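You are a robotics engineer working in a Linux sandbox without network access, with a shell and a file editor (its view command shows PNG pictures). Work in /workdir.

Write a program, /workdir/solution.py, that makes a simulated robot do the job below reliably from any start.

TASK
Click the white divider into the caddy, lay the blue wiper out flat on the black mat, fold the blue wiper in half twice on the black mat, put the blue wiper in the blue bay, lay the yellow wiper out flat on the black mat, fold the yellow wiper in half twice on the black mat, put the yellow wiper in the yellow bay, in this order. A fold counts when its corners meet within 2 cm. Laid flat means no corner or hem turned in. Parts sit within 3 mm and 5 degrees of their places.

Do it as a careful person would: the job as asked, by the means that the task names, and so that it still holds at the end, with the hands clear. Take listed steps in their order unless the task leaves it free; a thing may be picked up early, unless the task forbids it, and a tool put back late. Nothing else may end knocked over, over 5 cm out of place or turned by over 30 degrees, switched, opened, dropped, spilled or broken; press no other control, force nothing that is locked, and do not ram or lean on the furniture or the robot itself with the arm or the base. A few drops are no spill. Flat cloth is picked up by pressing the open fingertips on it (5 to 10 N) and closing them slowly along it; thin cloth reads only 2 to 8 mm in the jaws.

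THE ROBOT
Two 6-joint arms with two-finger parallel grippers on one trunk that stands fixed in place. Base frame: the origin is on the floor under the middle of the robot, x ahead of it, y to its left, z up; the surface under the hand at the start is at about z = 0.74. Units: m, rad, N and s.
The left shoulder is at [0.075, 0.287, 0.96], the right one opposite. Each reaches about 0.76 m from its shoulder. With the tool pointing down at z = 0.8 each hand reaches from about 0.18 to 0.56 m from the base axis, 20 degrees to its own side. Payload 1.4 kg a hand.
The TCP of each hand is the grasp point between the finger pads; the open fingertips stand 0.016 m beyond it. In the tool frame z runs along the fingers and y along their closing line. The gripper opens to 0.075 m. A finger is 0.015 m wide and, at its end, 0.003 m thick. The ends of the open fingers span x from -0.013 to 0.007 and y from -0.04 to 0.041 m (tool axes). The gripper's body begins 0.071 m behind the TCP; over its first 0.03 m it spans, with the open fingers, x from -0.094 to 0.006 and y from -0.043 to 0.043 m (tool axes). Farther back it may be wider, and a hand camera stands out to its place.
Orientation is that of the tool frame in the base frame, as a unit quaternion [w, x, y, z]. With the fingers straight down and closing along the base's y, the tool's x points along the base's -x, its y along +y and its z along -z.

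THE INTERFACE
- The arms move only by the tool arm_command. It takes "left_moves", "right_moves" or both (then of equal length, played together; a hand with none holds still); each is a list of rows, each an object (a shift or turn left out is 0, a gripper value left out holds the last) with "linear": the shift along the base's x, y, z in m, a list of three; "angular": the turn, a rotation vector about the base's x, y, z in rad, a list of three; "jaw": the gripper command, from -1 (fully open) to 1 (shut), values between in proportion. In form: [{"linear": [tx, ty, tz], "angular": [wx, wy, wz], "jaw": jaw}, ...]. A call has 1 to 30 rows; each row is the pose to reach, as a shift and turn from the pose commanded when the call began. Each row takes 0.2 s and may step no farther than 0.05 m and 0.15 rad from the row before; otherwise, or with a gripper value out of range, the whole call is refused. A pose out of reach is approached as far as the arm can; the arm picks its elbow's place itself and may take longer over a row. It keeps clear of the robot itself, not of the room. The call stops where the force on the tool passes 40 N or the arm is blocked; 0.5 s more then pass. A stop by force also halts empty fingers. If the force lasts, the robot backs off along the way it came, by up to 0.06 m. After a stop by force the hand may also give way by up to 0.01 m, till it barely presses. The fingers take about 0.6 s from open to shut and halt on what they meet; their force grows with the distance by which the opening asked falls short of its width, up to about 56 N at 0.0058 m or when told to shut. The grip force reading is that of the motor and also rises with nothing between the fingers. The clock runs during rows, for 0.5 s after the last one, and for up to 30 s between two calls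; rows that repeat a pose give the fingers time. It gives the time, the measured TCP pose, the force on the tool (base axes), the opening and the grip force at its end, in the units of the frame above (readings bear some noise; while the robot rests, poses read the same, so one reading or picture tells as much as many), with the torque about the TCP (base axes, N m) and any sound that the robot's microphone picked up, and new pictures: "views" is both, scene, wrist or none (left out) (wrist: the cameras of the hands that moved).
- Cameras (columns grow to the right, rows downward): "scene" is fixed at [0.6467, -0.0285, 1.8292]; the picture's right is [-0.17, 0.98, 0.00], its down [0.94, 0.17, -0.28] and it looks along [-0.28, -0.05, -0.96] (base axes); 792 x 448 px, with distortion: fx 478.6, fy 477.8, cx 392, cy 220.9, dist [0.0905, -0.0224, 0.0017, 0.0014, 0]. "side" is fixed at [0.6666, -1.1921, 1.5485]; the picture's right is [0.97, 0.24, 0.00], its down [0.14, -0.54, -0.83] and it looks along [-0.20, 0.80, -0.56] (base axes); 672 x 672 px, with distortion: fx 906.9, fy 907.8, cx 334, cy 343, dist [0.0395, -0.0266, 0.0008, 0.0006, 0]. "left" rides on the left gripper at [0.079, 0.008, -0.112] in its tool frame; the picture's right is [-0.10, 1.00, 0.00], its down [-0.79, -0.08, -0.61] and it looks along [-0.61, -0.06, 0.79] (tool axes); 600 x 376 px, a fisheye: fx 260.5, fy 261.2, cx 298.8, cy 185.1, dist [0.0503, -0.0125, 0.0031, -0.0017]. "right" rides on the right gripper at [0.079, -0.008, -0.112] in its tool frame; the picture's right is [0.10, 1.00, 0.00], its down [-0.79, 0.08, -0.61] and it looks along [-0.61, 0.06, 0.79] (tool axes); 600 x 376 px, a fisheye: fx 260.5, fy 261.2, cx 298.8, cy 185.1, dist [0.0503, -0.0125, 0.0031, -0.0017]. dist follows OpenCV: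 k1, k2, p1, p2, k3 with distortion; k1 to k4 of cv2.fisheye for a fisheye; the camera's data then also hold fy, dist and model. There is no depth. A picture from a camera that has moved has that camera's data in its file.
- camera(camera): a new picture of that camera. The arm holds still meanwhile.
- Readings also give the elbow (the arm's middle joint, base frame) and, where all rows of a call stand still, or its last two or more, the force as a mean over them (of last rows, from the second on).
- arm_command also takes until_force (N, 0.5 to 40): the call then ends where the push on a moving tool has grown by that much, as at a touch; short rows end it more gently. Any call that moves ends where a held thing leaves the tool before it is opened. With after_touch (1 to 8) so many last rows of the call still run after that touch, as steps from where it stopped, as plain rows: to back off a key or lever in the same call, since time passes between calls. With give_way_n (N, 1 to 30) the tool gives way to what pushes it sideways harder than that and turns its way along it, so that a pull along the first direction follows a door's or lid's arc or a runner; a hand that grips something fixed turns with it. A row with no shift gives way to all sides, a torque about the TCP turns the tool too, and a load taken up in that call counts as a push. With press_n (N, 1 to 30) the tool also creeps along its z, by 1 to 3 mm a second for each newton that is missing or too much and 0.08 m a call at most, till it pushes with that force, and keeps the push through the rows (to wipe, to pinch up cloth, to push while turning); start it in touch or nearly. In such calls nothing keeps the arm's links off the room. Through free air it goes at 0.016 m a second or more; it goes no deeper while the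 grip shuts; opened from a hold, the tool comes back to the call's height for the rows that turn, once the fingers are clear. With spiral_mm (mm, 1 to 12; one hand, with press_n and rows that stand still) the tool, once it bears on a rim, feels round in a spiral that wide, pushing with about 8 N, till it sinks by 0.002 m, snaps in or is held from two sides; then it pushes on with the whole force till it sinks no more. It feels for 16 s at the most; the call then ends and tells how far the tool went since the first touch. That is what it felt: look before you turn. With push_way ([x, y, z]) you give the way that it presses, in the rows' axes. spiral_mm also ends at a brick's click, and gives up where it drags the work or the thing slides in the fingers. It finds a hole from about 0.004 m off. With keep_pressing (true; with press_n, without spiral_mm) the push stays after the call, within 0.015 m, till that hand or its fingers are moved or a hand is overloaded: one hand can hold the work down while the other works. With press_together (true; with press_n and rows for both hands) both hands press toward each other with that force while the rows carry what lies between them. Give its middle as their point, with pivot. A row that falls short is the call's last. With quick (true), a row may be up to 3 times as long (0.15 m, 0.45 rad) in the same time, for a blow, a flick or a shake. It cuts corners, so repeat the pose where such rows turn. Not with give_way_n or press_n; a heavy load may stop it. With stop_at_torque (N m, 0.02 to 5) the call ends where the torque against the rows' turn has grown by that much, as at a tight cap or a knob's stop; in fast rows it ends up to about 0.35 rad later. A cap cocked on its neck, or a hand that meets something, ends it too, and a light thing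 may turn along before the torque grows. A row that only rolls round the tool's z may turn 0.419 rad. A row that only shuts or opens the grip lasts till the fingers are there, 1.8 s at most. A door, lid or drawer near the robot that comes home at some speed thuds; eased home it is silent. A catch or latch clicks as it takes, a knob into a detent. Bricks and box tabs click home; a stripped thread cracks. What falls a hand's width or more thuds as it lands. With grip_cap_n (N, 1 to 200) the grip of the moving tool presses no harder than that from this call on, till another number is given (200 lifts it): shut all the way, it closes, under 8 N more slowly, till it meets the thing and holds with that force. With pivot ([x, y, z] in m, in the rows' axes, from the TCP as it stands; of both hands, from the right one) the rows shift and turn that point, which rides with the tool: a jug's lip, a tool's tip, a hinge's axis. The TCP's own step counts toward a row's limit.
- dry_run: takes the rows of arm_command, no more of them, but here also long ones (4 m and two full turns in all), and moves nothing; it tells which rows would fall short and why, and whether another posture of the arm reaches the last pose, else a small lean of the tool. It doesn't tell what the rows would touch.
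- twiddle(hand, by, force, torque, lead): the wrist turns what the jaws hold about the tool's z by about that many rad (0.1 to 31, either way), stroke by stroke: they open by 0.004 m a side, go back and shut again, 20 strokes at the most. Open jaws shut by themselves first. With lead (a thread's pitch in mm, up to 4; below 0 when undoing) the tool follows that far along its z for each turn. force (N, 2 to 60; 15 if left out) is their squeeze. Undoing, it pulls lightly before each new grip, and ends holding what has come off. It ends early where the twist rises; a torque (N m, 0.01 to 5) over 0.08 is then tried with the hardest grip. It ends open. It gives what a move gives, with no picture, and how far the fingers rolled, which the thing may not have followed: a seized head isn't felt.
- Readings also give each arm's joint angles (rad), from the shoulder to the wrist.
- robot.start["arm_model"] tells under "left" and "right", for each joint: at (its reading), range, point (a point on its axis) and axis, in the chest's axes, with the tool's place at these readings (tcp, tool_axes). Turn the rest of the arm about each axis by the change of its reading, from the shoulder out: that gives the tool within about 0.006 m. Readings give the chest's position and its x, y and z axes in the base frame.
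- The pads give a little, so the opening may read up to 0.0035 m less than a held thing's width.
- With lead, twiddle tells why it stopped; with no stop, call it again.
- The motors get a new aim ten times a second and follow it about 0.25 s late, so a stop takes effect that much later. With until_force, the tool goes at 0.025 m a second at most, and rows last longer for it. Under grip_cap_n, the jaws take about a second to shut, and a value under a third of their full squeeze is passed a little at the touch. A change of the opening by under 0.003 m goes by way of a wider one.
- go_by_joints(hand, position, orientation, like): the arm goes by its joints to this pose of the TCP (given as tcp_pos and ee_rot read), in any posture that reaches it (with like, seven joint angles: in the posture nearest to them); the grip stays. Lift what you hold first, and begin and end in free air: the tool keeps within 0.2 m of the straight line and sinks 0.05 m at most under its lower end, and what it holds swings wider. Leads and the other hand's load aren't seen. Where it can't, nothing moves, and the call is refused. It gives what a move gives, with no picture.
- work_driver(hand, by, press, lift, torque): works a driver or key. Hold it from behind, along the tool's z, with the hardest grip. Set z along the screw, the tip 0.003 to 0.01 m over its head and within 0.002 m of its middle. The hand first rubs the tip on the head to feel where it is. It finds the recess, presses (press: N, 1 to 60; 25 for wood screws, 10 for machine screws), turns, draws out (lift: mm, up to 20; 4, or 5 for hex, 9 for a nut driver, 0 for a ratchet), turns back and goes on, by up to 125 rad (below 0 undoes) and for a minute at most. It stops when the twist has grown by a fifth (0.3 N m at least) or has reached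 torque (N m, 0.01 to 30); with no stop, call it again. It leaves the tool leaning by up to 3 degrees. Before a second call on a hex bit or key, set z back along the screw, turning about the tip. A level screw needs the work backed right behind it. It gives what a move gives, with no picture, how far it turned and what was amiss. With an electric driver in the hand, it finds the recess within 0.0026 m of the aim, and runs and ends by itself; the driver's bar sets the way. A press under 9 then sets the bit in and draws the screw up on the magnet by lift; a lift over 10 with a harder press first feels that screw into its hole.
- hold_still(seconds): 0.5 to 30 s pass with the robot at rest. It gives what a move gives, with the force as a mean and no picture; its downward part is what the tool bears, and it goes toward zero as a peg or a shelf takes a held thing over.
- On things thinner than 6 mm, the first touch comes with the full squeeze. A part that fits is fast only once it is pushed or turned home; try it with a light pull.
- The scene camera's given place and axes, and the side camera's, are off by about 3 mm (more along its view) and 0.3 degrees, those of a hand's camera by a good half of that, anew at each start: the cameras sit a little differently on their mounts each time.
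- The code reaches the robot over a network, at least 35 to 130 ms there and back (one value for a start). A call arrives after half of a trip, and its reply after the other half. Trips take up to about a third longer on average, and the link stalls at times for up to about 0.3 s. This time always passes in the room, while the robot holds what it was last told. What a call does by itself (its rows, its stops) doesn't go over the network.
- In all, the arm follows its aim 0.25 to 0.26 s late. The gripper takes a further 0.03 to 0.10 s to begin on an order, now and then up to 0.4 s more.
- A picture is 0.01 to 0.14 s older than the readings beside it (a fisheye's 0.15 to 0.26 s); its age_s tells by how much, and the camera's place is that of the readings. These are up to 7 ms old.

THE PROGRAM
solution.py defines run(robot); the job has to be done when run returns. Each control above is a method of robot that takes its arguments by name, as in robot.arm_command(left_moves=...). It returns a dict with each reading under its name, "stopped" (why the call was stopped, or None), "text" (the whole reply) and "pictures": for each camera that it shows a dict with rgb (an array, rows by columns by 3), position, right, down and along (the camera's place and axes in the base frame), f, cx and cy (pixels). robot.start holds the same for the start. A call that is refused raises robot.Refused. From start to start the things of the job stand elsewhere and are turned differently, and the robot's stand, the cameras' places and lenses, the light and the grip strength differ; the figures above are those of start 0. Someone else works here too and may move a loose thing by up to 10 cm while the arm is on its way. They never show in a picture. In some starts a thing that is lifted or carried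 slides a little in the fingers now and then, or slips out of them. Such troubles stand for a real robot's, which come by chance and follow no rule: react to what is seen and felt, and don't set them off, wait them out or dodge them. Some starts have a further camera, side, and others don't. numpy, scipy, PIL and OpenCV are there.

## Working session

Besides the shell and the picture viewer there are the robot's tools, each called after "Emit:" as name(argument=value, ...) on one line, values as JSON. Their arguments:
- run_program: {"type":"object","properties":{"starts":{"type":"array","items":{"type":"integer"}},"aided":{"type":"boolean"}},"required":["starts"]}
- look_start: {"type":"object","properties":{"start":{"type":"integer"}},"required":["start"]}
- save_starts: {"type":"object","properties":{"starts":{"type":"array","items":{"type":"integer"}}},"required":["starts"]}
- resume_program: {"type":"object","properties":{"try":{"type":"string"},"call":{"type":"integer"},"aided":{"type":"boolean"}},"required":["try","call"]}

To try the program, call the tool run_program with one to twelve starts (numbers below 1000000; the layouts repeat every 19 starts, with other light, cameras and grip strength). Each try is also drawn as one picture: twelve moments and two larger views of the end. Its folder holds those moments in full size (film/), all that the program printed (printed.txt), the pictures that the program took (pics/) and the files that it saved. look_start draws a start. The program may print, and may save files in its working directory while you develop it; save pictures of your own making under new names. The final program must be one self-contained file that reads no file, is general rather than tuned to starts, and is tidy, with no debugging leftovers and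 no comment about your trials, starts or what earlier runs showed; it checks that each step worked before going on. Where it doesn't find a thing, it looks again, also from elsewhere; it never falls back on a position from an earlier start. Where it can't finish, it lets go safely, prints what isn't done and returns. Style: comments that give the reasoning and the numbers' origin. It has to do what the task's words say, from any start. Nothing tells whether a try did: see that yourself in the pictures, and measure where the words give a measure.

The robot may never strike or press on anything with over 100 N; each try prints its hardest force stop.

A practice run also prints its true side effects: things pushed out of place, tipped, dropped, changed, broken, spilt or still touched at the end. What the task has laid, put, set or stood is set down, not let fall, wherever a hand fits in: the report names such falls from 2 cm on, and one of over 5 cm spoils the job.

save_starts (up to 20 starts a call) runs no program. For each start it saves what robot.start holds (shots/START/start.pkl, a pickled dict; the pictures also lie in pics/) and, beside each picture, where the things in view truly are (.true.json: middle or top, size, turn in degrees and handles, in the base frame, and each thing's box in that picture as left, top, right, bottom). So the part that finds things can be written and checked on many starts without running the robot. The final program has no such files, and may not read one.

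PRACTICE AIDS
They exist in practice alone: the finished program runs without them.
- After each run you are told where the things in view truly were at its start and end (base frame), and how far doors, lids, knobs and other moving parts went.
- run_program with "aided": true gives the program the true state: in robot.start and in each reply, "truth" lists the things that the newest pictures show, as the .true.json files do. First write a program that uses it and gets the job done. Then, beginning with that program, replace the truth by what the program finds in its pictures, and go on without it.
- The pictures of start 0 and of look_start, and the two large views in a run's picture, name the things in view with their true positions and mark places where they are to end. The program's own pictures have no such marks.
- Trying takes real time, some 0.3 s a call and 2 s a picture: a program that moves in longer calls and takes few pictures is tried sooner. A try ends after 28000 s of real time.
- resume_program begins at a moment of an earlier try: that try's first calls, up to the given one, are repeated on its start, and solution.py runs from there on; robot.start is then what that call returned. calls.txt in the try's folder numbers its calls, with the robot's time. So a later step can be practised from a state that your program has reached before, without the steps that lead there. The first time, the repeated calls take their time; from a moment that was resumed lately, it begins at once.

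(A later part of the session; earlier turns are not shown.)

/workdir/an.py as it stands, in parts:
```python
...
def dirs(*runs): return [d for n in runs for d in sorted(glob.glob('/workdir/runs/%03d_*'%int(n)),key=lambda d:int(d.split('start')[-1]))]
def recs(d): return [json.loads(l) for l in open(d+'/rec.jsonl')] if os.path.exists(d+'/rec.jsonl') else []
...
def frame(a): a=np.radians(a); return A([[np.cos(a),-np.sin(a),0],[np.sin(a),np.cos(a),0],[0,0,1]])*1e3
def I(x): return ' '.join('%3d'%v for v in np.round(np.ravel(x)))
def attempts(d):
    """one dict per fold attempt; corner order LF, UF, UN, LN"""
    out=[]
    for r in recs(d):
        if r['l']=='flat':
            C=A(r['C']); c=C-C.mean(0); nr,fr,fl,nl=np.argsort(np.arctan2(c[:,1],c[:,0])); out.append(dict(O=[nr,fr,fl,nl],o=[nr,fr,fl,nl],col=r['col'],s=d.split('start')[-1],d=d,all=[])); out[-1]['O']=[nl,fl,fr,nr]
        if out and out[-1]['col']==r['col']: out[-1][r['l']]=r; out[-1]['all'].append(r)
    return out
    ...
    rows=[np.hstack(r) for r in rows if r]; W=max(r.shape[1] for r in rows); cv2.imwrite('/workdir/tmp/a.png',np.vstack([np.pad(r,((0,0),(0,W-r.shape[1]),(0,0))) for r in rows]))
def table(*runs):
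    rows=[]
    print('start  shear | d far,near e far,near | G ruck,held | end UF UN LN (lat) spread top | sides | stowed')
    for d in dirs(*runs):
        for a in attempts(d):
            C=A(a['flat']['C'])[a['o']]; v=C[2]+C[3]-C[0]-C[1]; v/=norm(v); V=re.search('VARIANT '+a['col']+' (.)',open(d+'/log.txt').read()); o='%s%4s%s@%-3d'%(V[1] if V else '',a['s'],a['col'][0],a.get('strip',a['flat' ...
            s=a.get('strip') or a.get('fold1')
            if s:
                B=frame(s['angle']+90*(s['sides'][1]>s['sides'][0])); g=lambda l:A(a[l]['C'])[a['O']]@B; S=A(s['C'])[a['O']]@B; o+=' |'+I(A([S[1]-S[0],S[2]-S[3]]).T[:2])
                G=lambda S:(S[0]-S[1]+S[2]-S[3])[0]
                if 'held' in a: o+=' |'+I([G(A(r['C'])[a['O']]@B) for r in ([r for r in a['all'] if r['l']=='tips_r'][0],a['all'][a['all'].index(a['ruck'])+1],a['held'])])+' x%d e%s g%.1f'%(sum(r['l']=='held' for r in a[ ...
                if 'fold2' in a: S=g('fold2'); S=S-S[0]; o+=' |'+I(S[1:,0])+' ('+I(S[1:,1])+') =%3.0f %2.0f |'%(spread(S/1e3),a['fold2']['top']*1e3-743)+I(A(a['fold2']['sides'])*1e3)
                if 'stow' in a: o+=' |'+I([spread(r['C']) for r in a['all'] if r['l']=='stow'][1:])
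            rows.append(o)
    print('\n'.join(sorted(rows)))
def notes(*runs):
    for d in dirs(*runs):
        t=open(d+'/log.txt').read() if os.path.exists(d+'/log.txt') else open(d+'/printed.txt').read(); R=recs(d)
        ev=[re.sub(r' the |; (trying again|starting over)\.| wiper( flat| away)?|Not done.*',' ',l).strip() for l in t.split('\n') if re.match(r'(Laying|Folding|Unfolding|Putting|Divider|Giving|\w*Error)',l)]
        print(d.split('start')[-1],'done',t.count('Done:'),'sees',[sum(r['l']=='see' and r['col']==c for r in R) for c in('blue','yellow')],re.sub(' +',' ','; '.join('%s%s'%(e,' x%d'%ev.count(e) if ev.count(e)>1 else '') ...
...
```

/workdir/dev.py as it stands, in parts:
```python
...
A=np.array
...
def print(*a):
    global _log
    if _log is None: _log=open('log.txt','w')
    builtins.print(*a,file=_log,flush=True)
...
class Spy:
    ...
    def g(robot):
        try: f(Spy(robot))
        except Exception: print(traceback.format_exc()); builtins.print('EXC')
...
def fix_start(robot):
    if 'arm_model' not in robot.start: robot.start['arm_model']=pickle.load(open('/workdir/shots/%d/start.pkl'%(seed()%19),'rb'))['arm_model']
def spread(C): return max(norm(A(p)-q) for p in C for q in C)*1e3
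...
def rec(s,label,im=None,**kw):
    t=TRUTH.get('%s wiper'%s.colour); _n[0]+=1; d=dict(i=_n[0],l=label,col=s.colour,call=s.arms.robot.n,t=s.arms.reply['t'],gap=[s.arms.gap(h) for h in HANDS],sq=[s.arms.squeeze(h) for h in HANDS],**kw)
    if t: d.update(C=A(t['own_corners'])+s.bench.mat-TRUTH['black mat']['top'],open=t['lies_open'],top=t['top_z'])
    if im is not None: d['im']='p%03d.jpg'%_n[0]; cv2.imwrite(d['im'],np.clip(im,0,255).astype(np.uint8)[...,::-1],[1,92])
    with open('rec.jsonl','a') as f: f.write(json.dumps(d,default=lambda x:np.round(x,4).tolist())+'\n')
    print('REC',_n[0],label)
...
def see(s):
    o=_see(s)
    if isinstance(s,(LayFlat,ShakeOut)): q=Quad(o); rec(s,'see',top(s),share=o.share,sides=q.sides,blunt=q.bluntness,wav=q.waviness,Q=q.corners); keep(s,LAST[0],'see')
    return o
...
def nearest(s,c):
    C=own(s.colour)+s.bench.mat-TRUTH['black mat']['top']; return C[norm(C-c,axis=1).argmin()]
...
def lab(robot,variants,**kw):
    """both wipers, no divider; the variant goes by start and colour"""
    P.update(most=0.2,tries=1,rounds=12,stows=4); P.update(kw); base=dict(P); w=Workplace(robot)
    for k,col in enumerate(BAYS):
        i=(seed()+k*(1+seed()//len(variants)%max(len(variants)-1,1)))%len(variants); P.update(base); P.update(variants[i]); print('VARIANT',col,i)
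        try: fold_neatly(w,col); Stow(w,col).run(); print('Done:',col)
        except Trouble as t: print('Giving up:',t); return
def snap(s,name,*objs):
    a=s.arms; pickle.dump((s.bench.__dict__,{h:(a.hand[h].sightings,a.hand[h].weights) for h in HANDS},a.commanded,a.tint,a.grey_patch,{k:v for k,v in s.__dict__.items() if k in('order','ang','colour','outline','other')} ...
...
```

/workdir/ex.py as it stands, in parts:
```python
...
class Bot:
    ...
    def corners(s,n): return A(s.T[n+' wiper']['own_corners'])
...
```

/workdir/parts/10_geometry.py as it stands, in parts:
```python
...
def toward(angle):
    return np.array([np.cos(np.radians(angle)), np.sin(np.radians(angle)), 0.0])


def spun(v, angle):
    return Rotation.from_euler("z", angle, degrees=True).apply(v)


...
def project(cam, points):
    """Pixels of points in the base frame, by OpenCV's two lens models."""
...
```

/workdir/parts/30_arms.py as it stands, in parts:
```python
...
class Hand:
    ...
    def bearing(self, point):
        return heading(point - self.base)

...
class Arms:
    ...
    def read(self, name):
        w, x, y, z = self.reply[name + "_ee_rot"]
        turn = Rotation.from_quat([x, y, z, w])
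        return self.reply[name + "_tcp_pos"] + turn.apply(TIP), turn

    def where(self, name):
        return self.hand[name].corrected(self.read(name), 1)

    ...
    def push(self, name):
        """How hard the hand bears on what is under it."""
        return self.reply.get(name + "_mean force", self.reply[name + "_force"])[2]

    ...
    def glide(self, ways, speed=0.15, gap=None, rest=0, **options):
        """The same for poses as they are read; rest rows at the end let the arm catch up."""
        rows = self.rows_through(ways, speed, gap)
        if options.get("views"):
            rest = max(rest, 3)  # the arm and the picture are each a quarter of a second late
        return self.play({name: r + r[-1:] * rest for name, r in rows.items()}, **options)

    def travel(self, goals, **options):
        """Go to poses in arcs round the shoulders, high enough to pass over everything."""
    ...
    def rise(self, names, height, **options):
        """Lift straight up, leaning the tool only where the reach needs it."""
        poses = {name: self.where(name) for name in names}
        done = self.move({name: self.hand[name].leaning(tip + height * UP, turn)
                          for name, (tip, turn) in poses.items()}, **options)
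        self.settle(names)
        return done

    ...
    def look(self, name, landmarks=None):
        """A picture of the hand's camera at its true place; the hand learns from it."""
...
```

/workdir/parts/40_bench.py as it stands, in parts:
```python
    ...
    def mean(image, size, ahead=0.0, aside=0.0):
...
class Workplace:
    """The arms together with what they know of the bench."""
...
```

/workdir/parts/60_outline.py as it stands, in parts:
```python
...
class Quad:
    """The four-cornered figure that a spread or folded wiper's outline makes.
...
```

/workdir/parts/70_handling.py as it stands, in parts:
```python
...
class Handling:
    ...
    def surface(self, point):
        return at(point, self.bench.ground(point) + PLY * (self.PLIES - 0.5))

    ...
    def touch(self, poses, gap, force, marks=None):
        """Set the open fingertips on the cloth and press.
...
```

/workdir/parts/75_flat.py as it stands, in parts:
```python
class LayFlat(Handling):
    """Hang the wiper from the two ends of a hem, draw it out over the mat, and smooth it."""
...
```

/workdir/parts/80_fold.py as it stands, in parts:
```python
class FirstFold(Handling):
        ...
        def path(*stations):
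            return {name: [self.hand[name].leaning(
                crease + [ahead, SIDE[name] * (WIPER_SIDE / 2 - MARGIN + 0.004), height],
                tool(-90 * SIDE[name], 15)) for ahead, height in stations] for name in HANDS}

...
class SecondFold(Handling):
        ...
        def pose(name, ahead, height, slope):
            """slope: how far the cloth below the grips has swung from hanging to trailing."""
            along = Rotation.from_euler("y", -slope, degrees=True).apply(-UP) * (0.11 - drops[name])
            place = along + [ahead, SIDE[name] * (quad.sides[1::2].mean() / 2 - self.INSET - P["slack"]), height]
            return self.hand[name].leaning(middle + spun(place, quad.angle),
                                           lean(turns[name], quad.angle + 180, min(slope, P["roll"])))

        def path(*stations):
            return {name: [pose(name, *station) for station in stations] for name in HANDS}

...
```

View /workdir/tmp/a.png

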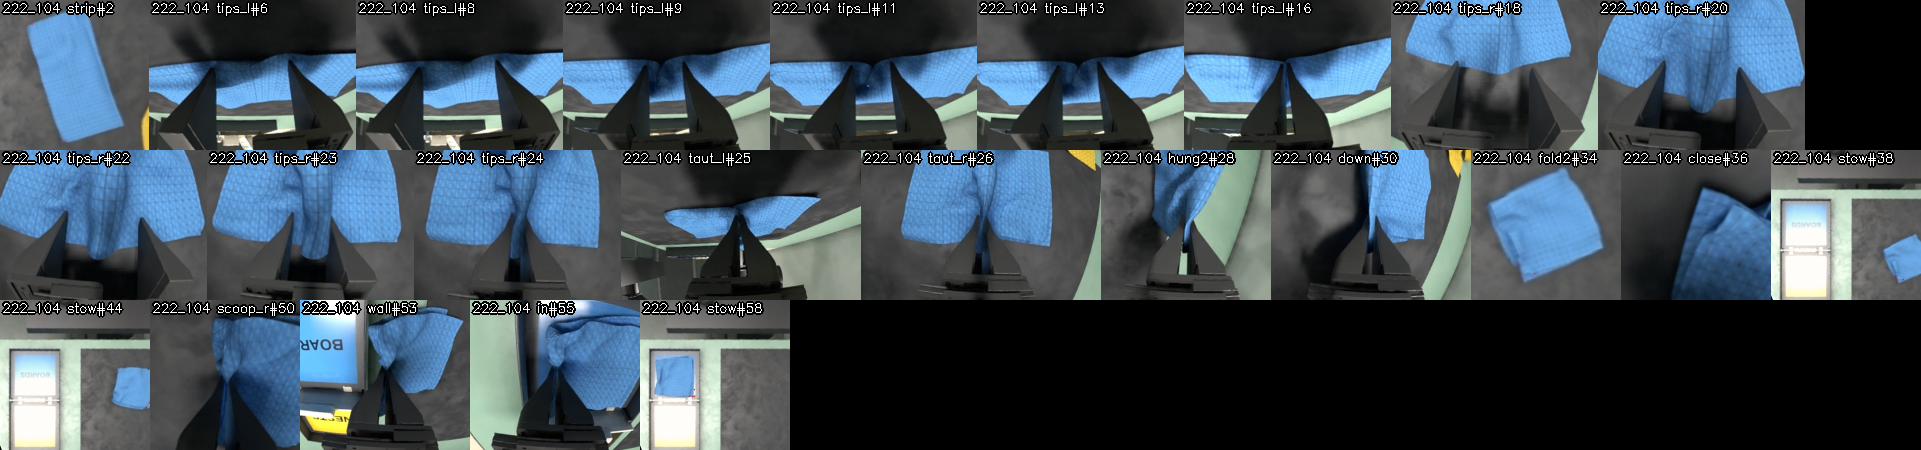

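```bash
cd /workdir; python3 - <<'E'
s=open('an.py').read()
i=s.index('def table('); j=s.index('def notes(')
s=s[:i]+'''def table(*runs):
    rows=[]
    print('start shear | fold1 d far,near lat far,near | same turned | lat after crease | G first,before,held,taut xL xR eL eR | end UF UN LN (lat) spread top | stowed')
    for d in dirs(*runs):
        for a in attempts(d):
            C=A(a['flat']['C'])[a['o']]; v=C[2]+C[3]-C[0]-C[1]; v/=norm(v); V=re.search('VARIANT '+a['col']+' (.)',open(d+'/log.txt').read()); o='%s%4s%s@%-3d'%(V[1] if V else '',a['s'],a['col'][0],a.get('strip',a['flat'])['call'])+I(A([C[2]-C[3]+C[1]-C[0]])@v*500)
            for s in [a[l] for l in('fold1','strip') if l in a]:
                B=frame(s['angle']+90*(s['sides'][1]>s['sides'][0])); g=lambda r:A(r['C'])[a['O']]@B; S=g(s); o+='|'+I(A([S[1]-S[0],S[2]-S[3]]).T[:2])
            G=lambda S:(S[0]-S[1]+S[2]-S[3])[0]; L=lambda l:[r for r in a['all'] if r['l']==l]
            if 'crease' in a: S=g(a['crease']); o+='|'+I(A([S[1]-S[0],S[2]-S[3]]).T[1])
            if 'taut_r' in a: o+='|'+I([G(g(r)) for r in (L('tips_r')[0],[r for r in L('tips_r') if r['gap'][1]>0.02][-1],a['held'],a['taut_r'])])+' x%d%d'%(len(L('crease')),len(L('held')))+I([2*((A(a['tips_l']['tip'])@B)[0]-g(a['tips_l'])[:,0].mean()),norm((g(a['taut_r'])-A(a['taut_r']['tip'])@B)[:,:2],axis=1)@[-.5,-.5,.5,.5]])
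            if 'fold2' in a: S=g(a['fold2']); S=S-S[0]; o+='|'+I(S[1:,0])+' ('+I(S[1:,1])+') =%2.0f %2.0f'%(spread(S/1e3),a['fold2']['top']*1e3-743)
            if 'stow' in a: o+='|'+I([spread(r['C']) for r in L('stow')][1:])
            rows.append(o)
    print('\\n'.join(sorted(rows)))
'''+s[j:]
open('an.py','w').write(s)
E
cat > solution.py <<'E'
import sys; sys.path.insert(0,'/workdir')
from dev import *
@guard
def run(robot):
    lab(robot,[dict(light=0),dict(light=1),dict(light=1,up=0.075,F=4),dict(light=1,up=0.04,F=4)],rounds=10)
E
```

```text
(no output)
```

Emit:
run_program(starts=[124,125,126,127,128,129,130,131,132,133,134,135], aided=true)

```text
start 124: the program ran to its end; ended at 390 s after 127 calls; force stops 0; side effects: none; picture: runs/223_start124/film.png
truly, at the start (base frame, m): white divider middle [0.292, -0.375, 0.771], turned -179.0 degrees; blue wiper middle [0.279, 0.178, 0.761], its own corners [[0.22, 0.261, 0.741], [0.244, 0.174, 0.741], [0.274, 0.081, 0.741], [0.348, 0.257, 0.743]], 31% lying open; black mat top [0.42, -0.14, 0.743], turned -90.0 degrees; blue bay top [0.306, -0.51, 0.744], turned -90.0 degrees; yellow wiper middle [0.552, 0.156, 0.757], its own corners [[0.547, 0.228, 0.741], [0.605, 0.148, 0.741], [0.592, 0.043, 0.744], [0.429, 0.215, 0.741]], 36% lying open; yellow bay top [0.494, -0.51, 0.744], turned -90.0 degrees; wiper caddy middle [0.4, -0.51, 0.758], turned -90.0 degrees
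truly, at the end (base frame, m): white divider middle [0.291, -0.4, 0.77], turned -180.0 degrees; blue wiper middle [0.314, -0.508, 0.751], its own corners [[0.385, -0.445, 0.749], [0.382, -0.443, 0.747], [0.385, -0.44, 0.745], [0.385, -0.46, 0.754]], 24% lying open; black mat top [0.42, -0.14, 0.743], turned -90.0 degrees; blue bay top [0.306, -0.51, 0.744], turned -90.0 degrees; yellow wiper middle [0.555, 0.155, 0.757], its own corners [[0.548, 0.229, 0.741], [0.605, 0.148, 0.741], [0.613, 0.063, 0.743], [0.421, 0.193, 0.741]], 35% lying open; yellow bay top [0.494, -0.51, 0.744], turned -90.0 degrees; wiper caddy middle [0.4, -0.51, 0.758], turned -90.0 degrees; folded blue t-shirt middle [0.402, 0.751, 0.769], turned -89.0 degrees; folded blue t-shirt middle [0.41, 0.742, 0.749], turned -91.0 degrees

start 125: the program ran to its end; ended at 720 s after 249 calls; force stops 0; side effects: none; picture: runs/223_start125/film.png
truly, at the start (base frame, m): white divider middle [0.37, -0.22, 0.771], turned 0.0 degrees; blue wiper middle [0.295, 0.321, 0.76], its own corners [[0.241, 0.409, 0.741], [0.261, 0.308, 0.741], [0.294, 0.225, 0.741], [0.361, 0.392, 0.743]], 31% lying open; black mat top [0.42, 0.01, 0.743], turned -90.0 degrees; blue bay top [0.306, -0.36, 0.744], turned -90.0 degrees; yellow wiper middle [0.557, 0.359, 0.758], its own corners [[0.553, 0.424, 0.742], [0.609, 0.351, 0.741], [0.625, 0.281, 0.741], [0.429, 0.354, 0.741]], 32% lying open; yellow bay top [0.494, -0.36, 0.744], turned -90.0 degrees; wiper caddy middle [0.4, -0.36, 0.758], turned -90.0 degrees
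truly, at the end (base frame, m): white divider middle [0.373, -0.296, 0.766], turned 0.0 degrees; blue wiper middle [0.327, -0.362, 0.755], its own corners [[0.399, -0.303, 0.775], [0.403, -0.31, 0.77], [0.404, -0.308, 0.769], [0.395, -0.317, 0.769]], 24% lying open; black mat top [0.42, 0.01, 0.743], turned -90.0 degrees; blue bay top [0.306, -0.36, 0.744], turned -90.0 degrees; yellow wiper middle [0.504, -0.354, 0.752], its own corners [[0.584, -0.31, 0.759], [0.565, -0.284, 0.747], [0.562, -0.28, 0.746], [0.561, -0.28, 0.761]], 25% lying open; yellow bay top [0.494, -0.36, 0.744], turned -90.0 degrees; wiper caddy middle [0.4, -0.36, 0.758], turned -90.0 degrees

start 126: the program ran to its end; ended at 227 s after 71 calls; force stops 0; side effects: none; picture: runs/223_start126/film.png
truly, at the start (base frame, m): white divider middle [0.416, -0.331, 0.771], turned -1.0 degrees; blue wiper middle [0.315, 0.232, 0.76], its own corners [[0.25, 0.313, 0.741], [0.281, 0.217, 0.741], [0.328, 0.131, 0.741], [0.38, 0.312, 0.743]], 30% lying open; black mat top [0.47, -0.09, 0.743], turned -90.0 degrees; blue bay top [0.356, -0.46, 0.744], turned -90.0 degrees; yellow wiper middle [0.609, 0.187, 0.757], its own corners [[0.594, 0.265, 0.741], [0.663, 0.197, 0.741], [0.684, 0.088, 0.747], [0.467, 0.2, 0.741]], 38% lying open; yellow bay top [0.544, -0.46, 0.744], turned -90.0 degrees; wiper caddy middle [0.45, -0.46, 0.758], turned -90.0 degrees
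truly, at the end (base frame, m): white divider middle [0.416, -0.331, 0.771], turned -1.0 degrees; blue wiper middle [0.423, -0.124, 0.744], its own corners [[0.285, 0.022, 0.744], [0.287, -0.264, 0.744], [0.564, -0.267, 0.746], [0.564, 0.01, 0.744]], 100% lying open; black mat top [0.47, -0.09, 0.743], turned -90.0 degrees; blue bay top [0.356, -0.46, 0.744], turned -90.0 degrees; yellow wiper middle [0.609, 0.187, 0.757], its own corners [[0.594, 0.265, 0.741], [0.663, 0.197, 0.741], [0.684, 0.088, 0.747], [0.467, 0.2, 0.741]], 38% lying open; yellow bay top [0.544, -0.46, 0.744], turned -90.0 degrees; wiper caddy middle [0.45, -0.46, 0.758], turned -90.0 degrees

start 127: the program ran to its end; ended at 261 s after 86 calls; force stops 0; side effects: none; picture: runs/223_start127/film.png
truly, at the start (base frame, m): white divider middle [0.445, -0.379, 0.771], turned -2.0 degrees; blue wiper middle [0.338, 0.187, 0.762], its own corners [[0.276, 0.274, 0.741], [0.312, 0.191, 0.741], [0.335, 0.076, 0.744], [0.413, 0.261, 0.743]], 30% lying open; black mat top [0.47, -0.14, 0.743], turned -90.0 degrees; blue bay top [0.356, -0.51, 0.744], turned -90.0 degrees; yellow wiper middle [0.592, 0.119, 0.759], its own corners [[0.548, 0.188, 0.741], [0.638, 0.135, 0.741], [0.677, 0.041, 0.744], [0.482, 0.132, 0.741]], 33% lying open; yellow bay top [0.544, -0.51, 0.744], turned -90.0 degrees; wiper caddy middle [0.45, -0.51, 0.758], turned -90.0 degrees
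truly, at the end (base frame, m): white divider middle [0.445, -0.379, 0.771], turned -2.0 degrees; blue wiper middle [0.429, -0.159, 0.745], its own corners [[0.571, -0.019, 0.744], [0.288, -0.017, 0.744], [0.284, -0.299, 0.744], [0.56, -0.292, 0.744]], 100% lying open; black mat top [0.47, -0.14, 0.743], turned -90.0 degrees; blue bay top [0.356, -0.51, 0.744], turned -90.0 degrees; yellow wiper middle [0.592, 0.119, 0.759], its own corners [[0.548, 0.188, 0.741], [0.638, 0.135, 0.741], [0.677, 0.041, 0.744], [0.482, 0.132, 0.741]], 33% lying open; yellow bay top [0.544, -0.51, 0.744], turned -90.0 degrees; wiper caddy middle [0.45, -0.51, 0.758], turned -90.0 degrees

start 128: the program ran to its end; ended at 658 s after 228 calls; force stops 0; side effects: none; picture: runs/223_start128/film.png
truly, at the start (base frame, m): white divider middle [0.412, -0.226, 0.771], turned 3.0 degrees; blue wiper middle [0.345, 0.321, 0.76], its own corners [[0.291, 0.409, 0.741], [0.311, 0.308, 0.741], [0.344, 0.225, 0.741], [0.411, 0.392, 0.743]], 31% lying open; black mat top [0.47, 0.01, 0.743], turned -90.0 degrees; blue bay top [0.356, -0.36, 0.744], turned -90.0 degrees; yellow wiper middle [0.646, 0.305, 0.756], its own corners [[0.602, 0.373, 0.741], [0.701, 0.328, 0.741], [0.721, 0.206, 0.741], [0.52, 0.295, 0.741]], 36% lying open; yellow bay top [0.544, -0.36, 0.744], turned -90.0 degrees; wiper caddy middle [0.45, -0.36, 0.758], turned -90.0 degrees
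truly, at the end (base frame, m): white divider middle [0.415, -0.248, 0.77], turned 0.0 degrees; blue wiper middle [0.359, -0.36, 0.748], its own corners [[0.42, -0.283, 0.749], [0.419, -0.285, 0.747], [0.421, -0.287, 0.746], [0.423, -0.302, 0.752]], 26% lying open; black mat top [0.47, 0.01, 0.743], turned -90.0 degrees; blue bay top [0.356, -0.36, 0.744], turned -90.0 degrees; yellow wiper middle [0.544, -0.358, 0.749], its own corners [[0.61, -0.286, 0.757], [0.614, -0.304, 0.755], [0.61, -0.286, 0.745], [0.595, -0.281, 0.745]], 26% lying open; yellow bay top [0.544, -0.36, 0.744], turned -90.0 degrees; wiper caddy middle [0.45, -0.36, 0.758], turned -90.0 degrees

start 129: the program ran to its end; ended at 706 s after 245 calls; force stops 0; side effects: none; picture: runs/223_start129/film.png
truly, at the start (base frame, m): white divider middle [0.467, -0.18, 0.771], turned 1.0 degrees; blue wiper middle [0.324, 0.369, 0.762], its own corners [[0.258, 0.447, 0.741], [0.296, 0.369, 0.741], [0.311, 0.278, 0.741], [0.401, 0.44, 0.743]], 28% lying open; black mat top [0.47, 0.06, 0.743], turned -90.0 degrees; blue bay top [0.356, -0.31, 0.744], turned -90.0 degrees; yellow wiper middle [0.583, 0.338, 0.759], its own corners [[0.56, 0.401, 0.741], [0.643, 0.337, 0.741], [0.662, 0.262, 0.744], [0.449, 0.335, 0.741]], 33% lying open; yellow bay top [0.544, -0.31, 0.744], turned -90.0 degrees; wiper caddy middle [0.45, -0.31, 0.758], turned -90.0 degrees
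truly, at the end (base frame, m): white divider middle [0.467, -0.211, 0.772], turned 0.0 degrees; blue wiper middle [0.362, -0.313, 0.749], its own corners [[0.423, -0.236, 0.751], [0.423, -0.238, 0.747], [0.425, -0.237, 0.745], [0.426, -0.253, 0.751]], 25% lying open; black mat top [0.47, 0.06, 0.743], turned -90.0 degrees; blue bay top [0.356, -0.31, 0.744], turned -90.0 degrees; yellow wiper middle [0.535, -0.313, 0.75], its own corners [[0.584, -0.23, 0.752], [0.604, -0.252, 0.755], [0.587, -0.23, 0.745], [0.583, -0.231, 0.748]], 26% lying open; yellow bay top [0.544, -0.31, 0.744], turned -90.0 degrees

start 130: the program ran to its end; ended at 267 s after 98 calls; force stops 0; side effects: none; picture: runs/223_start130/film.png
truly, at the start (base frame, m): white divider middle [0.431, -0.219, 0.771], turned 173.0 degrees; blue wiper middle [0.395, 0.321, 0.76], its own corners [[0.341, 0.409, 0.741], [0.361, 0.308, 0.741], [0.394, 0.225, 0.741], [0.461, 0.392, 0.743]], 31% lying open; black mat top [0.52, 0.01, 0.743], turned -90.0 degrees; blue bay top [0.406, -0.36, 0.744], turned -90.0 degrees; yellow wiper middle [0.65, 0.353, 0.756], its own corners [[0.616, 0.405, 0.741], [0.701, 0.343, 0.741], [0.724, 0.242, 0.741], [0.527, 0.358, 0.741]], 36% lying open; yellow bay top [0.594, -0.36, 0.744], turned -90.0 degrees; wiper caddy middle [0.5, -0.36, 0.758], turned -90.0 degrees
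truly, at the end (base frame, m): white divider middle [0.431, -0.219, 0.771], turned 173.0 degrees; blue wiper middle [0.527, -0.023, 0.744], its own corners [[0.669, 0.121, 0.744], [0.387, 0.112, 0.757], [0.388, -0.166, 0.751], [0.664, -0.153, 0.747]], 98% lying open; black mat top [0.52, 0.01, 0.743], turned -90.0 degrees; blue bay top [0.406, -0.36, 0.744], turned -90.0 degrees; yellow wiper middle [0.65, 0.353, 0.756], its own corners [[0.616, 0.405, 0.741], [0.701, 0.343, 0.741], [0.724, 0.242, 0.741], [0.527, 0.358, 0.741]], 36% lying open; yellow bay top [0.594, -0.36, 0.744], turned -90.0 degrees; wiper caddy middle [0.5, -0.36, 0.758], turned -90.0 degrees

start 131: the program ran to its end; ended at 229 s after 73 calls; force stops 0; side effects: none; picture: runs/223_start131/film.png
truly, at the start (base frame, m): white divider middle [0.452, -0.275, 0.771], turned -2.0 degrees; blue wiper middle [0.337, 0.274, 0.761], its own corners [[0.282, 0.363, 0.744], [0.301, 0.276, 0.741], [0.338, 0.164, 0.741], [0.394, 0.344, 0.741]], 28% lying open; black mat top [0.47, -0.04, 0.743], turned -90.0 degrees; blue bay top [0.356, -0.41, 0.744], turned -90.0 degrees; yellow wiper middle [0.576, 0.238, 0.759], its own corners [[0.556, 0.306, 0.741], [0.645, 0.237, 0.741], [0.648, 0.158, 0.747], [0.471, 0.238, 0.743]], 32% lying open; yellow bay top [0.544, -0.41, 0.744], turned -90.0 degrees; wiper caddy middle [0.45, -0.41, 0.758], turned -90.0 degrees
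truly, at the end (base frame, m): white divider middle [0.452, -0.275, 0.771], turned -2.0 degrees; blue wiper middle [0.426, -0.067, 0.744], its own corners [[0.281, 0.07, 0.75], [0.291, -0.206, 0.752], [0.575, -0.206, 0.744], [0.559, 0.072, 0.744]], 100% lying open; black mat top [0.47, -0.04, 0.743], turned -90.0 degrees; blue bay top [0.356, -0.41, 0.744], turned -90.0 degrees; yellow wiper middle [0.576, 0.238, 0.759], its own corners [[0.556, 0.306, 0.741], [0.645, 0.237, 0.741], [0.648, 0.158, 0.747], [0.471, 0.238, 0.743]], 32% lying open; yellow bay top [0.544, -0.41, 0.744], turned -90.0 degrees; wiper caddy middle [0.45, -0.41, 0.758], turned -90.0 degrees

start 132: the program ran to its end; ended at 210 s after 72 calls; force stops 0; side effects: none; picture: runs/223_start132/film.png
truly, at the start (base frame, m): white divider middle [0.493, -0.229, 0.771], turned 6.0 degrees; blue wiper middle [0.366, 0.348, 0.76], its own corners [[0.303, 0.423, 0.741], [0.339, 0.343, 0.741], [0.39, 0.238, 0.741], [0.406, 0.426, 0.742]], 29% lying open; black mat top [0.52, 0.01, 0.743], turned -90.0 degrees; blue bay top [0.406, -0.36, 0.744], turned -90.0 degrees; yellow wiper middle [0.626, 0.246, 0.76], its own corners [[0.622, 0.319, 0.741], [0.69, 0.246, 0.743], [0.684, 0.135, 0.746], [0.54, 0.278, 0.741]], 32% lying open; yellow bay top [0.594, -0.36, 0.744], turned -90.0 degrees; wiper caddy middle [0.5, -0.36, 0.758], turned -90.0 degrees
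truly, at the end (base frame, m): white divider middle [0.493, -0.229, 0.771], turned 6.0 degrees; blue wiper middle [0.476, -0.033, 0.744], its own corners [[0.326, 0.105, 0.744], [0.342, -0.181, 0.746], [0.624, -0.168, 0.744], [0.606, 0.106, 0.758]], 100% lying open; black mat top [0.52, 0.01, 0.743], turned -90.0 degrees; blue bay top [0.406, -0.36, 0.744], turned -90.0 degrees; yellow wiper middle [0.625, 0.245, 0.759], its own corners [[0.622, 0.319, 0.741], [0.69, 0.246, 0.743], [0.684, 0.135, 0.745], [0.534, 0.261, 0.742]], 32% lying open; yellow bay top [0.594, -0.36, 0.744], turned -90.0 degrees; wiper caddy middle [0.5, -0.36, 0.758], turned -90.0 degrees

start 133: the program ran to its end; ended at 291 s after 92 calls; force stops 0; side effects: none; picture: runs/223_start133/film.png
truly, at the start (base frame, m): white divider middle [0.473, -0.329, 0.771], turned -3.0 degrees; blue wiper middle [0.311, 0.233, 0.759], its own corners [[0.251, 0.325, 0.741], [0.273, 0.221, 0.741], [0.31, 0.146, 0.741], [0.39, 0.306, 0.743]], 31% lying open; black mat top [0.47, -0.09, 0.743], turned -90.0 degrees; blue bay top [0.356, -0.46, 0.744], turned -90.0 degrees; yellow wiper middle [0.608, 0.206, 0.757], its own corners [[0.574, 0.253, 0.741], [0.655, 0.202, 0.741], [0.692, 0.13, 0.741], [0.486, 0.208, 0.741]], 33% lying open; yellow bay top [0.544, -0.46, 0.744], turned -90.0 degrees; wiper caddy middle [0.45, -0.46, 0.758], turned -90.0 degrees
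truly, at the end (base frame, m): white divider middle [0.473, -0.329, 0.771], turned -3.0 degrees; blue wiper middle [0.445, -0.106, 0.745], its own corners [[0.577, 0.033, 0.746], [0.303, 0.019, 0.76], [0.311, -0.259, 0.744], [0.585, -0.225, 0.745]], 99% lying open; black mat top [0.47, -0.09, 0.743], turned -90.0 degrees; blue bay top [0.356, -0.46, 0.744], turned -90.0 degrees; yellow wiper middle [0.608, 0.206, 0.757], its own corners [[0.574, 0.253, 0.741], [0.655, 0.202, 0.741], [0.692, 0.13, 0.741], [0.486, 0.208, 0.741]], 33% lying open; yellow bay top [0.544, -0.46, 0.744], turned -90.0 degrees; wiper caddy middle [0.45, -0.46, 0.758], turned -90.0 degrees

start 134: the program ran to its end; ended at 685 s after 223 calls; force stops 0; side effects: none; picture: runs/223_start134/film.png
truly, at the start (base frame, m): white divider middle [0.438, -0.227, 0.771], turned 1.0 degrees; blue wiper middle [0.395, 0.321, 0.76], its own corners [[0.341, 0.409, 0.741], [0.361, 0.308, 0.741], [0.394, 0.225, 0.741], [0.461, 0.392, 0.743]], 31% lying open; black mat top [0.52, 0.01, 0.743], turned -90.0 degrees; blue bay top [0.406, -0.36, 0.744], turned -90.0 degrees; yellow wiper middle [0.654, 0.312, 0.756], its own corners [[0.636, 0.361, 0.741], [0.703, 0.306, 0.741], [0.707, 0.198, 0.75], [0.52, 0.35, 0.741]], 36% lying open; yellow bay top [0.594, -0.36, 0.744], turned -90.0 degrees; wiper caddy middle [0.5, -0.36, 0.758], turned -90.0 degrees
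truly, at the end (base frame, m): white divider middle [0.445, -0.224, 0.752], turned 8.0 degrees; blue wiper middle [0.418, -0.362, 0.748], its own corners [[0.492, -0.295, 0.747], [0.49, -0.298, 0.746], [0.491, -0.305, 0.745], [0.491, -0.31, 0.753]], 26% lying open; black mat top [0.52, 0.01, 0.743], turned -90.0 degrees; blue bay top [0.406, -0.36, 0.744], turned -90.0 degrees; yellow wiper middle [0.572, -0.355, 0.748], its own corners [[0.644, -0.294, 0.753], [0.621, -0.271, 0.756], [0.623, -0.277, 0.754], [0.621, -0.278, 0.76]], 28% lying open; yellow bay top [0.594, -0.36, 0.744], turned -90.0 degrees

start 135: the program ran to its end; ended at 546 s after 191 calls; force stops 0; side effects: none; picture: runs/223_start135/film.png
truly, at the start (base frame, m): white divider middle [0.424, -0.333, 0.771], turned 2.0 degrees; blue wiper middle [0.321, 0.248, 0.762], its own corners [[0.276, 0.338, 0.741], [0.282, 0.236, 0.741], [0.331, 0.142, 0.741], [0.39, 0.315, 0.743]], 30% lying open; black mat top [0.47, -0.09, 0.743], turned -90.0 degrees; blue bay top [0.356, -0.46, 0.744], turned -90.0 degrees; yellow wiper middle [0.576, 0.195, 0.758], its own corners [[0.566, 0.26, 0.741], [0.625, 0.181, 0.741], [0.621, 0.081, 0.744], [0.458, 0.233, 0.741]], 33% lying open; yellow bay top [0.544, -0.46, 0.744], turned -90.0 degrees; wiper caddy middle [0.45, -0.46, 0.758], turned -90.0 degrees
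truly, at the end (base frame, m): white divider middle [0.425, -0.358, 0.772], turned 0.0 degrees; blue wiper middle [0.348, -0.453, 0.749], its own corners [[0.375, -0.371, 0.775], [0.414, -0.379, 0.746], [0.417, -0.381, 0.746], [0.378, -0.381, 0.756]], 27% lying open; black mat top [0.47, -0.09, 0.743], turned -90.0 degrees; blue bay top [0.356, -0.46, 0.744], turned -90.0 degrees; yellow wiper middle [0.43, -0.051, 0.744], its own corners [[0.576, 0.092, 0.748], [0.565, -0.189, 0.744], [0.285, -0.193, 0.746], [0.294, 0.091, 0.754]], 100% lying open; yellow bay top [0.544, -0.46, 0.744], turned -90.0 degrees; wiper caddy middle [0.45, -0.46, 0.758], turned -90.0 degrees
```

```bash
cd /workdir; python3 an.py notes+flats+table 223
```

```text
02:41:18
124 done 0 sees [6, 0] Putting blue : it is not in fingers x2; Giving up: it is not inside its bay
125 done 2 sees [8, 5] Putting blue : it has been moved
126 done 0 sees [10, 0] Giving up: it does not lie flat
127 done 0 sees [10, 0] Laying blue : it is not in fingers x3; Giving up: it does not lie flat
128 done 2 sees [7, 5] 
129 done 2 sees [8, 5] 
130 done 0 sees [10, 0] Laying blue : it is not in fingers x6; Giving up: it does not lie flat
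131 done 0 sees [10, 0] Giving up: it does not lie flat
132 done 0 sees [10, 0] Giving up: it does not lie flat
133 done 0 sees [10, 0] Giving up: it does not lie flat
134 done 2 sees [7, 5] Laying blue : it has been moved; Putting blue : it has been moved
135 done 1 sees [5, 10] Giving up: it does not lie flat
124: (29)T(46)H(k4 b24 w3 s-9)30(k2 b22 w3 s-7)21(k0 b22 w3 s-6)20(k-2 b22 w2 s-1) // 
125: (31)T(43)H(k5 b17 w3 s-14)30(k1 b17 w3 s-12)21(k-1 b17 w4 s-7)20(k0 b18 w4 s-5)20(k-1 b17 w4 s-5)20(k0 b17 w3 s-5) // (30)T(64)H(k14 b19 w11 s5)21(k9 b17 w7 s2)30(k1 b17 w4 s4) // 
126: (29)H(k6 b26 w3 s-12)30(k8 b22 w3 s-13)21(k5 b30 w2 s-9)31(k20 b24 w6 s-19)20(k2 b26 w3 s-2)30(k4 b24 w2 s-5)21(k0 b26 w3 s-2)31(k19 b24 w11 s-18)20(k8 b26 w5 s-11)H
127: (28)H!(28)H!(27)H!(28)H(71)H(75)H(k7 b34 w4 s2)30(k1 b30 w2 s1)21(k2 b34 w6 s2)20(k14 b34 w11 s19)31
128: (29)T(39)H(k28 b26 w18 s-32)30(k2 b18 w5 s-10)21(k2 b19 w3 s-9)20(k4 b20 w3 s-5)20(k2 b20 w3 s-4) // (35)T(k164 b28 w110 s76)H(k5 b26 w5 s5)21(k3 b22 w4 s4)30(k4 b19 w5 s3) // 
129: (27)T(40)H(k22 b36 w10 s-2)30(k1 b33 w3 s-4)21(k-2 b26 w3 s-4)31(k16 b20 w17 s-19)20(k0 b21 w3 s-6)20(k-2 b18 w3 s-4) // (31)T(53)H(k6 b18 w5 s-2)21(k3 b17 w4 s-2)30(k0 b18 w3 s-1) // 
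130: (31)T!(31)T!(31)T!(30)T!(30)T(61)H(82)H!(77)H!(76)H(k19 b24 w8 s-6)21
131: (26)H(k10 b28 w13 s-6)30(k2 b27 w5 s-6)21(k1 b34 w5 s-6)31(k31 b26 w21 s-28)20(k-1 b26 w4 s-9)21(k-1 b34 w5 s-9)30(k0 b32 w4 s-5)31(k13 b22 w14 s-23)20(k-3 b34 w5 s-5)H
132: (28)T(42)H(k7 b28 w4 s-16)30(k5 b30 w3 s-10)21(k2 b30 w3 s-6)31(k21 b28 w7 s-23)20(k-1 b30 w2 s-4)21(k6 b24 w7 s-6)30(k2 b28 w3 s-5)31(k30 b28 w13 s-23)20
133: (30)T(32)H(45)H(47)S(47)H(82)H(k37 b34 w11 s-7)21(k4 b44 w5 s6)30(k0 b32 w2 s1)20(k41 b32 w27 s44)H
134: (31)T(42)H!(42)H(k9 b19 w4 s-18)30(k1 b17 w3 s-10)21(k1 b18 w3 s-9)20(k2 b18 w2 s-4) // (34)T(54)H(k13 b17 w6 s16)21(k2 b17 w2 s7)30(k-1 b17 w3 s5) // 
135: (29)H(k10 b18 w5 s-18)30(k2 b17 w4 s-12)21(k0 b17 w4 s-7)20(k-1 b17 w2 s0) // (32)T(64)H(k10 b30 w6 s12)21(k3 b26 w4 s5)30(k-1 b26 w2 s1)20(k23 b26 w15 s23)31(k-3 b26 w4 s2)21(k-3 b28 w3 s3)30(k-3 b28 w3 s2)20(k33 b28 w18 s22)31
start shear | fold1 d far,near lat far,near | same turned | lat after crease | G first,before,held,taut xL xR eL eR | end UF UN LN (lat) spread top | stowed
0 124b@59  -4| -7   0  -2  -4| -7   1  -4  -2| -3  -1|  5  14  20  19 x12 -2  12|-23 -10  -4 (-10   3  10) =30 26| 21  21  21
0 128b@68  -2|  0   2   2  -3| -1   0   2  -2|  2  -1|  3  12  14  15 x12  3  11|-17 -13  -2 ( -5  -3   4) =18 26| 16  19
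0 129y@187 -3| -5  -1  -1  -3| -6  -2  -2  -2| -1  -1|  3  13  15  16 x12 11  11|-28 -12   1 (-24 -13   3) =40 28| 36  31
1 125b@72  -5| -4  -1   2  -3| -4  -2   1  -1|  2   0|  4  15  12  16 x13  1   5|-14 -13  -6 ( -1  -6   0) =15 25| 15  14  16
1 129b@71  -4| -2   0   2  -5| -3  -2   1  -4|  1  -3|  2  15  15  16 x13  1   4|-17 -13 -10 (  0   1   3) =17 26| 16  17
2 134b@65  -3| -3   2   1  -2| -3   0   1   0|  2   1|  5   5   5   5 x11 -2   3| -7 -18 -10 (  3  -1   2) =18 18| 17  17  15
3 125y@190  6|  4   7  -1  -2|  4   6  -1  -2|  0  -1|  4   0   3   2 x12  4  -2| -1 -11   0 (  0   0   5) =16 22| 17  39
3 128y@172 -1| -3   1  -1  -6| -3   0  -1  -3|  1  -3|  2  23  29  29 x12  2  11|-22 -16   3 ( -1  -4  13) =30 25| 27  31
3 134y@169  7|  5   8  -3  -4|  6   7  -2  -2| -1  -2|  2  14  16  16 x12 -1  -5| -4 -21   0 ( -5  -4   1) =23 18| 28  33
3 135b@56  -5| -5   0  -2  -5| -5  -1  -2  -4|  0  -1|  3  13  11  11 x13  1   5|-18 -34 -29 ( -6 -28 -23) =45 22| 47  52
```

```bash
cd /workdir; python3 an.py show 223 126,131,132,135y,133 see 190
```

```text
02:41:47
```

View /workdir/tmp/a.png

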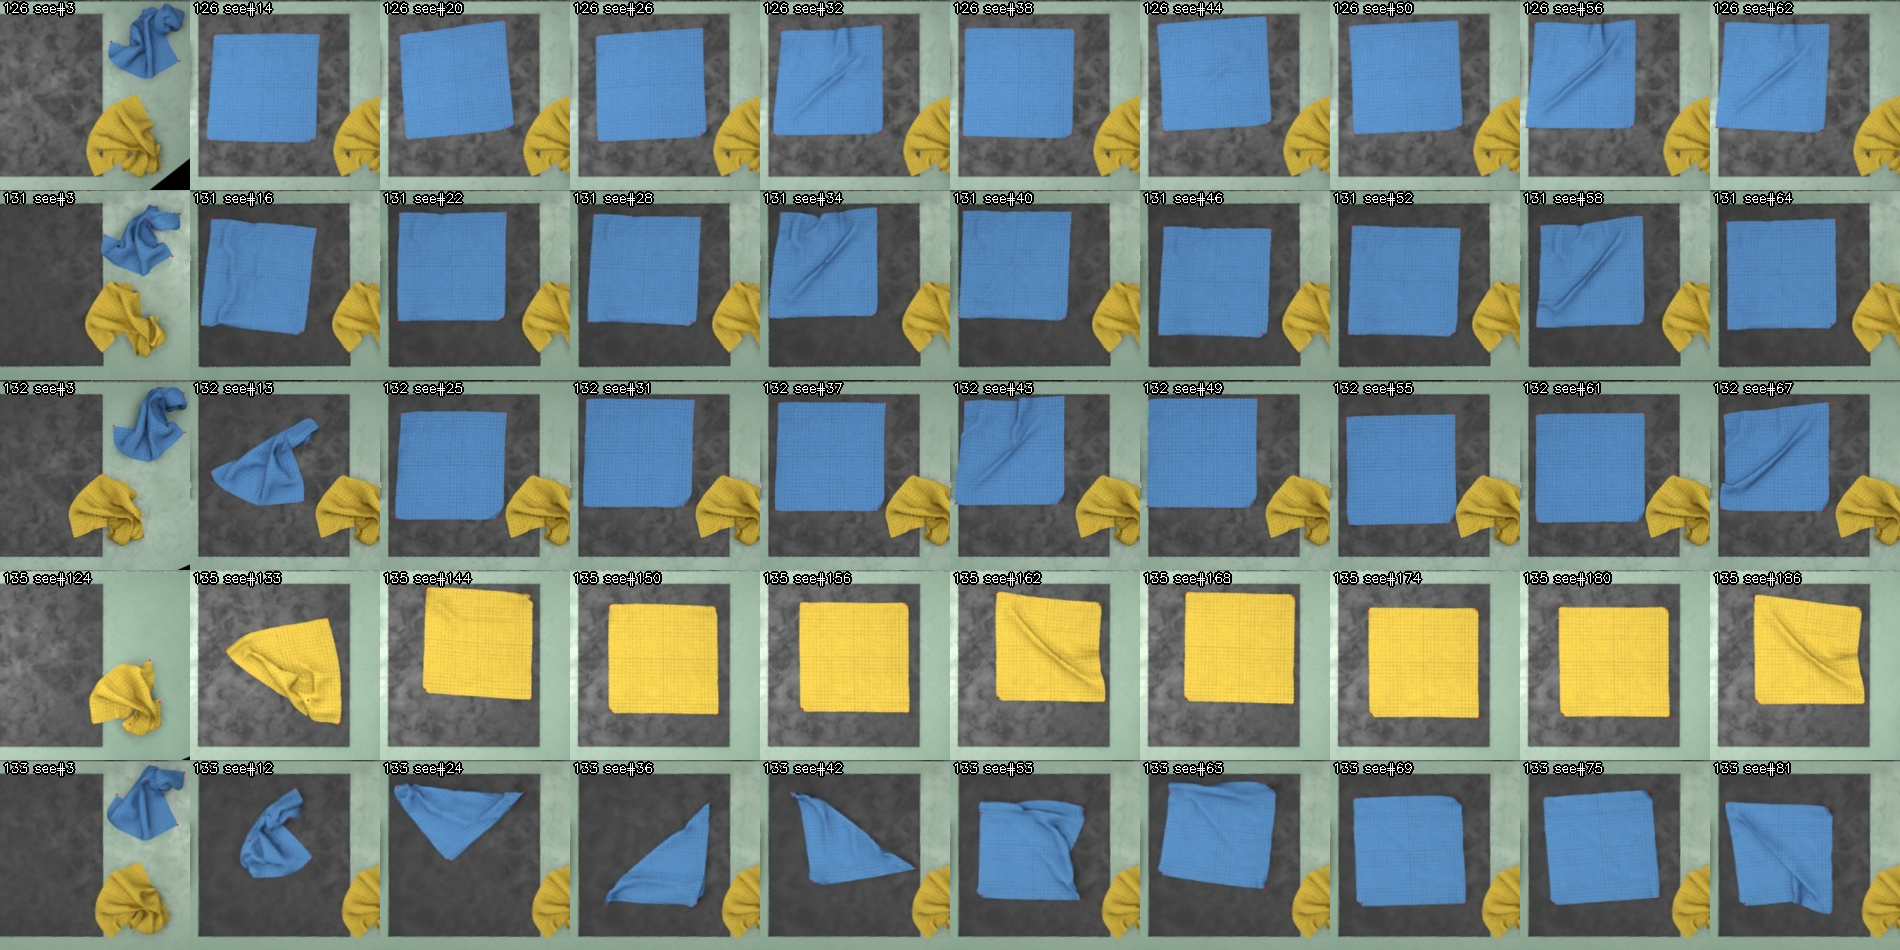

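```bash
cd /workdir; cat >> dev.py <<'E'
def peek(s,h,k,l,yaw=None,H=0.03,r=50):
    a=s.arms; hand=s.hand[h]; yaw=hand.bearing(k) if yaw is None else yaw
    a.travel({h:hand.pose(at(k+toward(yaw)*0.025,MAT_Z+H),yaw,25)},gap=OPEN,views='wrist'); return spot_pic(s,h,k,l,r)
def spot_pic(s,h,k,l,r=50):
    c=s.arms.look(h); x,y=np.clip(project(c,k),r,[600-r,376-r]).astype(int); rec(s,l,cv2.resize(c['rgb'][y-r:y+r,x-r:x+r]*1.4,None,fx=3,fy=3,interpolation=cv2.INTER_CUBIC))
    t=nearest(s,k); print('RES %-8s corner'%l,(spun(t-at(k,0.743),-getattr(s,'ang',0))*1e3).round(),'tip',(spun(s.arms.where(h)[0]-at(k,0.743),-getattr(s,'ang',0))*1e3).round(),'F %.1f gap %.1f'%(s.arms.push(h),s.arms.gap(h)*1e3)); return c
E
python3 - <<'E'
from an import *
for d in dirs(223):
    R=[r for r in recs(d) if r['l']=='see' and r['share']>0.85]
    for col in('blue','yellow'):
        Q=[r for r in R if r['col']==col]
        if not Q: continue
        for i in range(4):
            o=[]
            for r in Q:
                q=A(r['Q']); C=A(r['C']); c=C[norm(C-q[i],axis=1).argmin()]; u=q.mean(0)-q[i]; u/=norm(u); o.append(((c-q[i])@u*1e3,c[2]*1e3-743,r['blunt'][i]*1e3))
            if A(o)[:,2].max()>23 or A(o)[:,1].max()>8: print(d[-3:]+col[0],i,' '.join('(%d z%d b%d)'%x for x in o))
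E
cat > solution.py <<'E'
import sys; sys.path.insert(0,'/workdir')
from dev import *
@guard
def run(robot):
    fix_start(robot); s=LayFlat(Workplace(robot),'blue'); q=Quad(s.see()); a=s.arms; h='left'; k=q.corners[2]; s.ang=out=q.outs[2]; hand=s.hand[h]
    a.travel({h:hand.pose(k+0.09*UP,hand.bearing(k),10)},views='wrist'); a.look(h)
    peek(s,h,k,'before'); peek(s,h,k,'side',out-100); snap(s,'E',q)
    yaw=out
    for d in(0.016,):
        spot=k-d*toward(out); s.outline=None
        s.touch({h:hand.pose(s.surface(spot),yaw-90,10)},0.005,5); spot_pic(s,h,k,'pressed')
        t,r=a.commanded[h]; a.glide({h:(t-0.03*toward(out),r)},speed=0.03,press_n=5,views='wrist'); spot_pic(s,h,k,'dragged')
        a.rise([h],0.04); peek(s,h,k,'after')
E
```

```text
124b 1 (3 z11 b17) (2 z7 b19) (1 z4 b17) (1 z2 b19)
124b 2 (4 z5 b23) (5 z5 b21) (5 z5 b21) (5 z5 b21)
126b 2 (11 z1 b26) (8 z1 b22) (14 z1 b30) (7 z1 b24) (9 z1 b26) (7 z1 b23) (11 z1 b26) (7 z1 b23) (9 z1 b26)
127b 1 (17 z1 b33) (13 z1 b30) (16 z1 b33) (14 z1 b34)
127b 2 (7 z1 b26) (6 z1 b19) (6 z1 b19) (6 z1 b15)
128b 0 (1 z1 b26) (0 z1 b17) (-1 z1 b18) (0 z1 b19) (0 z1 b17)
128y 0 (8 z2 b28) (7 z1 b25) (4 z1 b22) (1 z1 b19)
128y 3 (4 z2 b23) (1 z1 b17) (0 z1 b17) (1 z1 b17)
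129b 0 (20 z1 b35) (21 z1 b33) (10 z1 b26) (6 z1 b20) (4 z1 b21) (3 z1 b17)
129b 1 (-5 z19 b13) (3 z6 b15) (5 z5 b17) (4 z5 b17) (3 z5 b18) (2 z6 b17)
130b 0 (-4 z10 b10)
130b 1 (9 z6 b23)
130b 3 (9 z14 b17)
131b 2 (12 z1 b28) (10 z1 b26) (17 z1 b33) (7 z1 b25) (8 z1 b25) (16 z1 b33) (12 z1 b32) (7 z1 b22) (17 z1 b33)
132b 2 (11 z13 b28) (10 z13 b29) (11 z15 b30) (10 z14 b28) (11 z14 b30) (9 z15 b23) (9 z15 b28) (10 z15 b27)
133b 1 (13 z1 b29) (16 z1 b31) (11 z1 b29) (14 z1 b30)
133b 2 (2 z9 b16) (2 z6 b17) (3 z7 b15) (8 z2 b19)
133b 3 (13 z23 b34) (11 z22 b43) (10 z17 b32) (8 z17 b32)
134y 0 (5 z17 b13) (4 z13 b16) (2 z7 b15)
135y 1 (10 z1 b30) (8 z1 b26) (9 z1 b26) (10 z1 b26) (9 z1 b26) (10 z1 b28) (9 z1 b27) (9 z1 b27)
135y 3 (5 z2 b15) (3 z8 b15) (7 z10 b19) (7 z11 b17) (7 z10 b19) (6 z10 b19) (8 z10 b20) (6 z11 b20)
```

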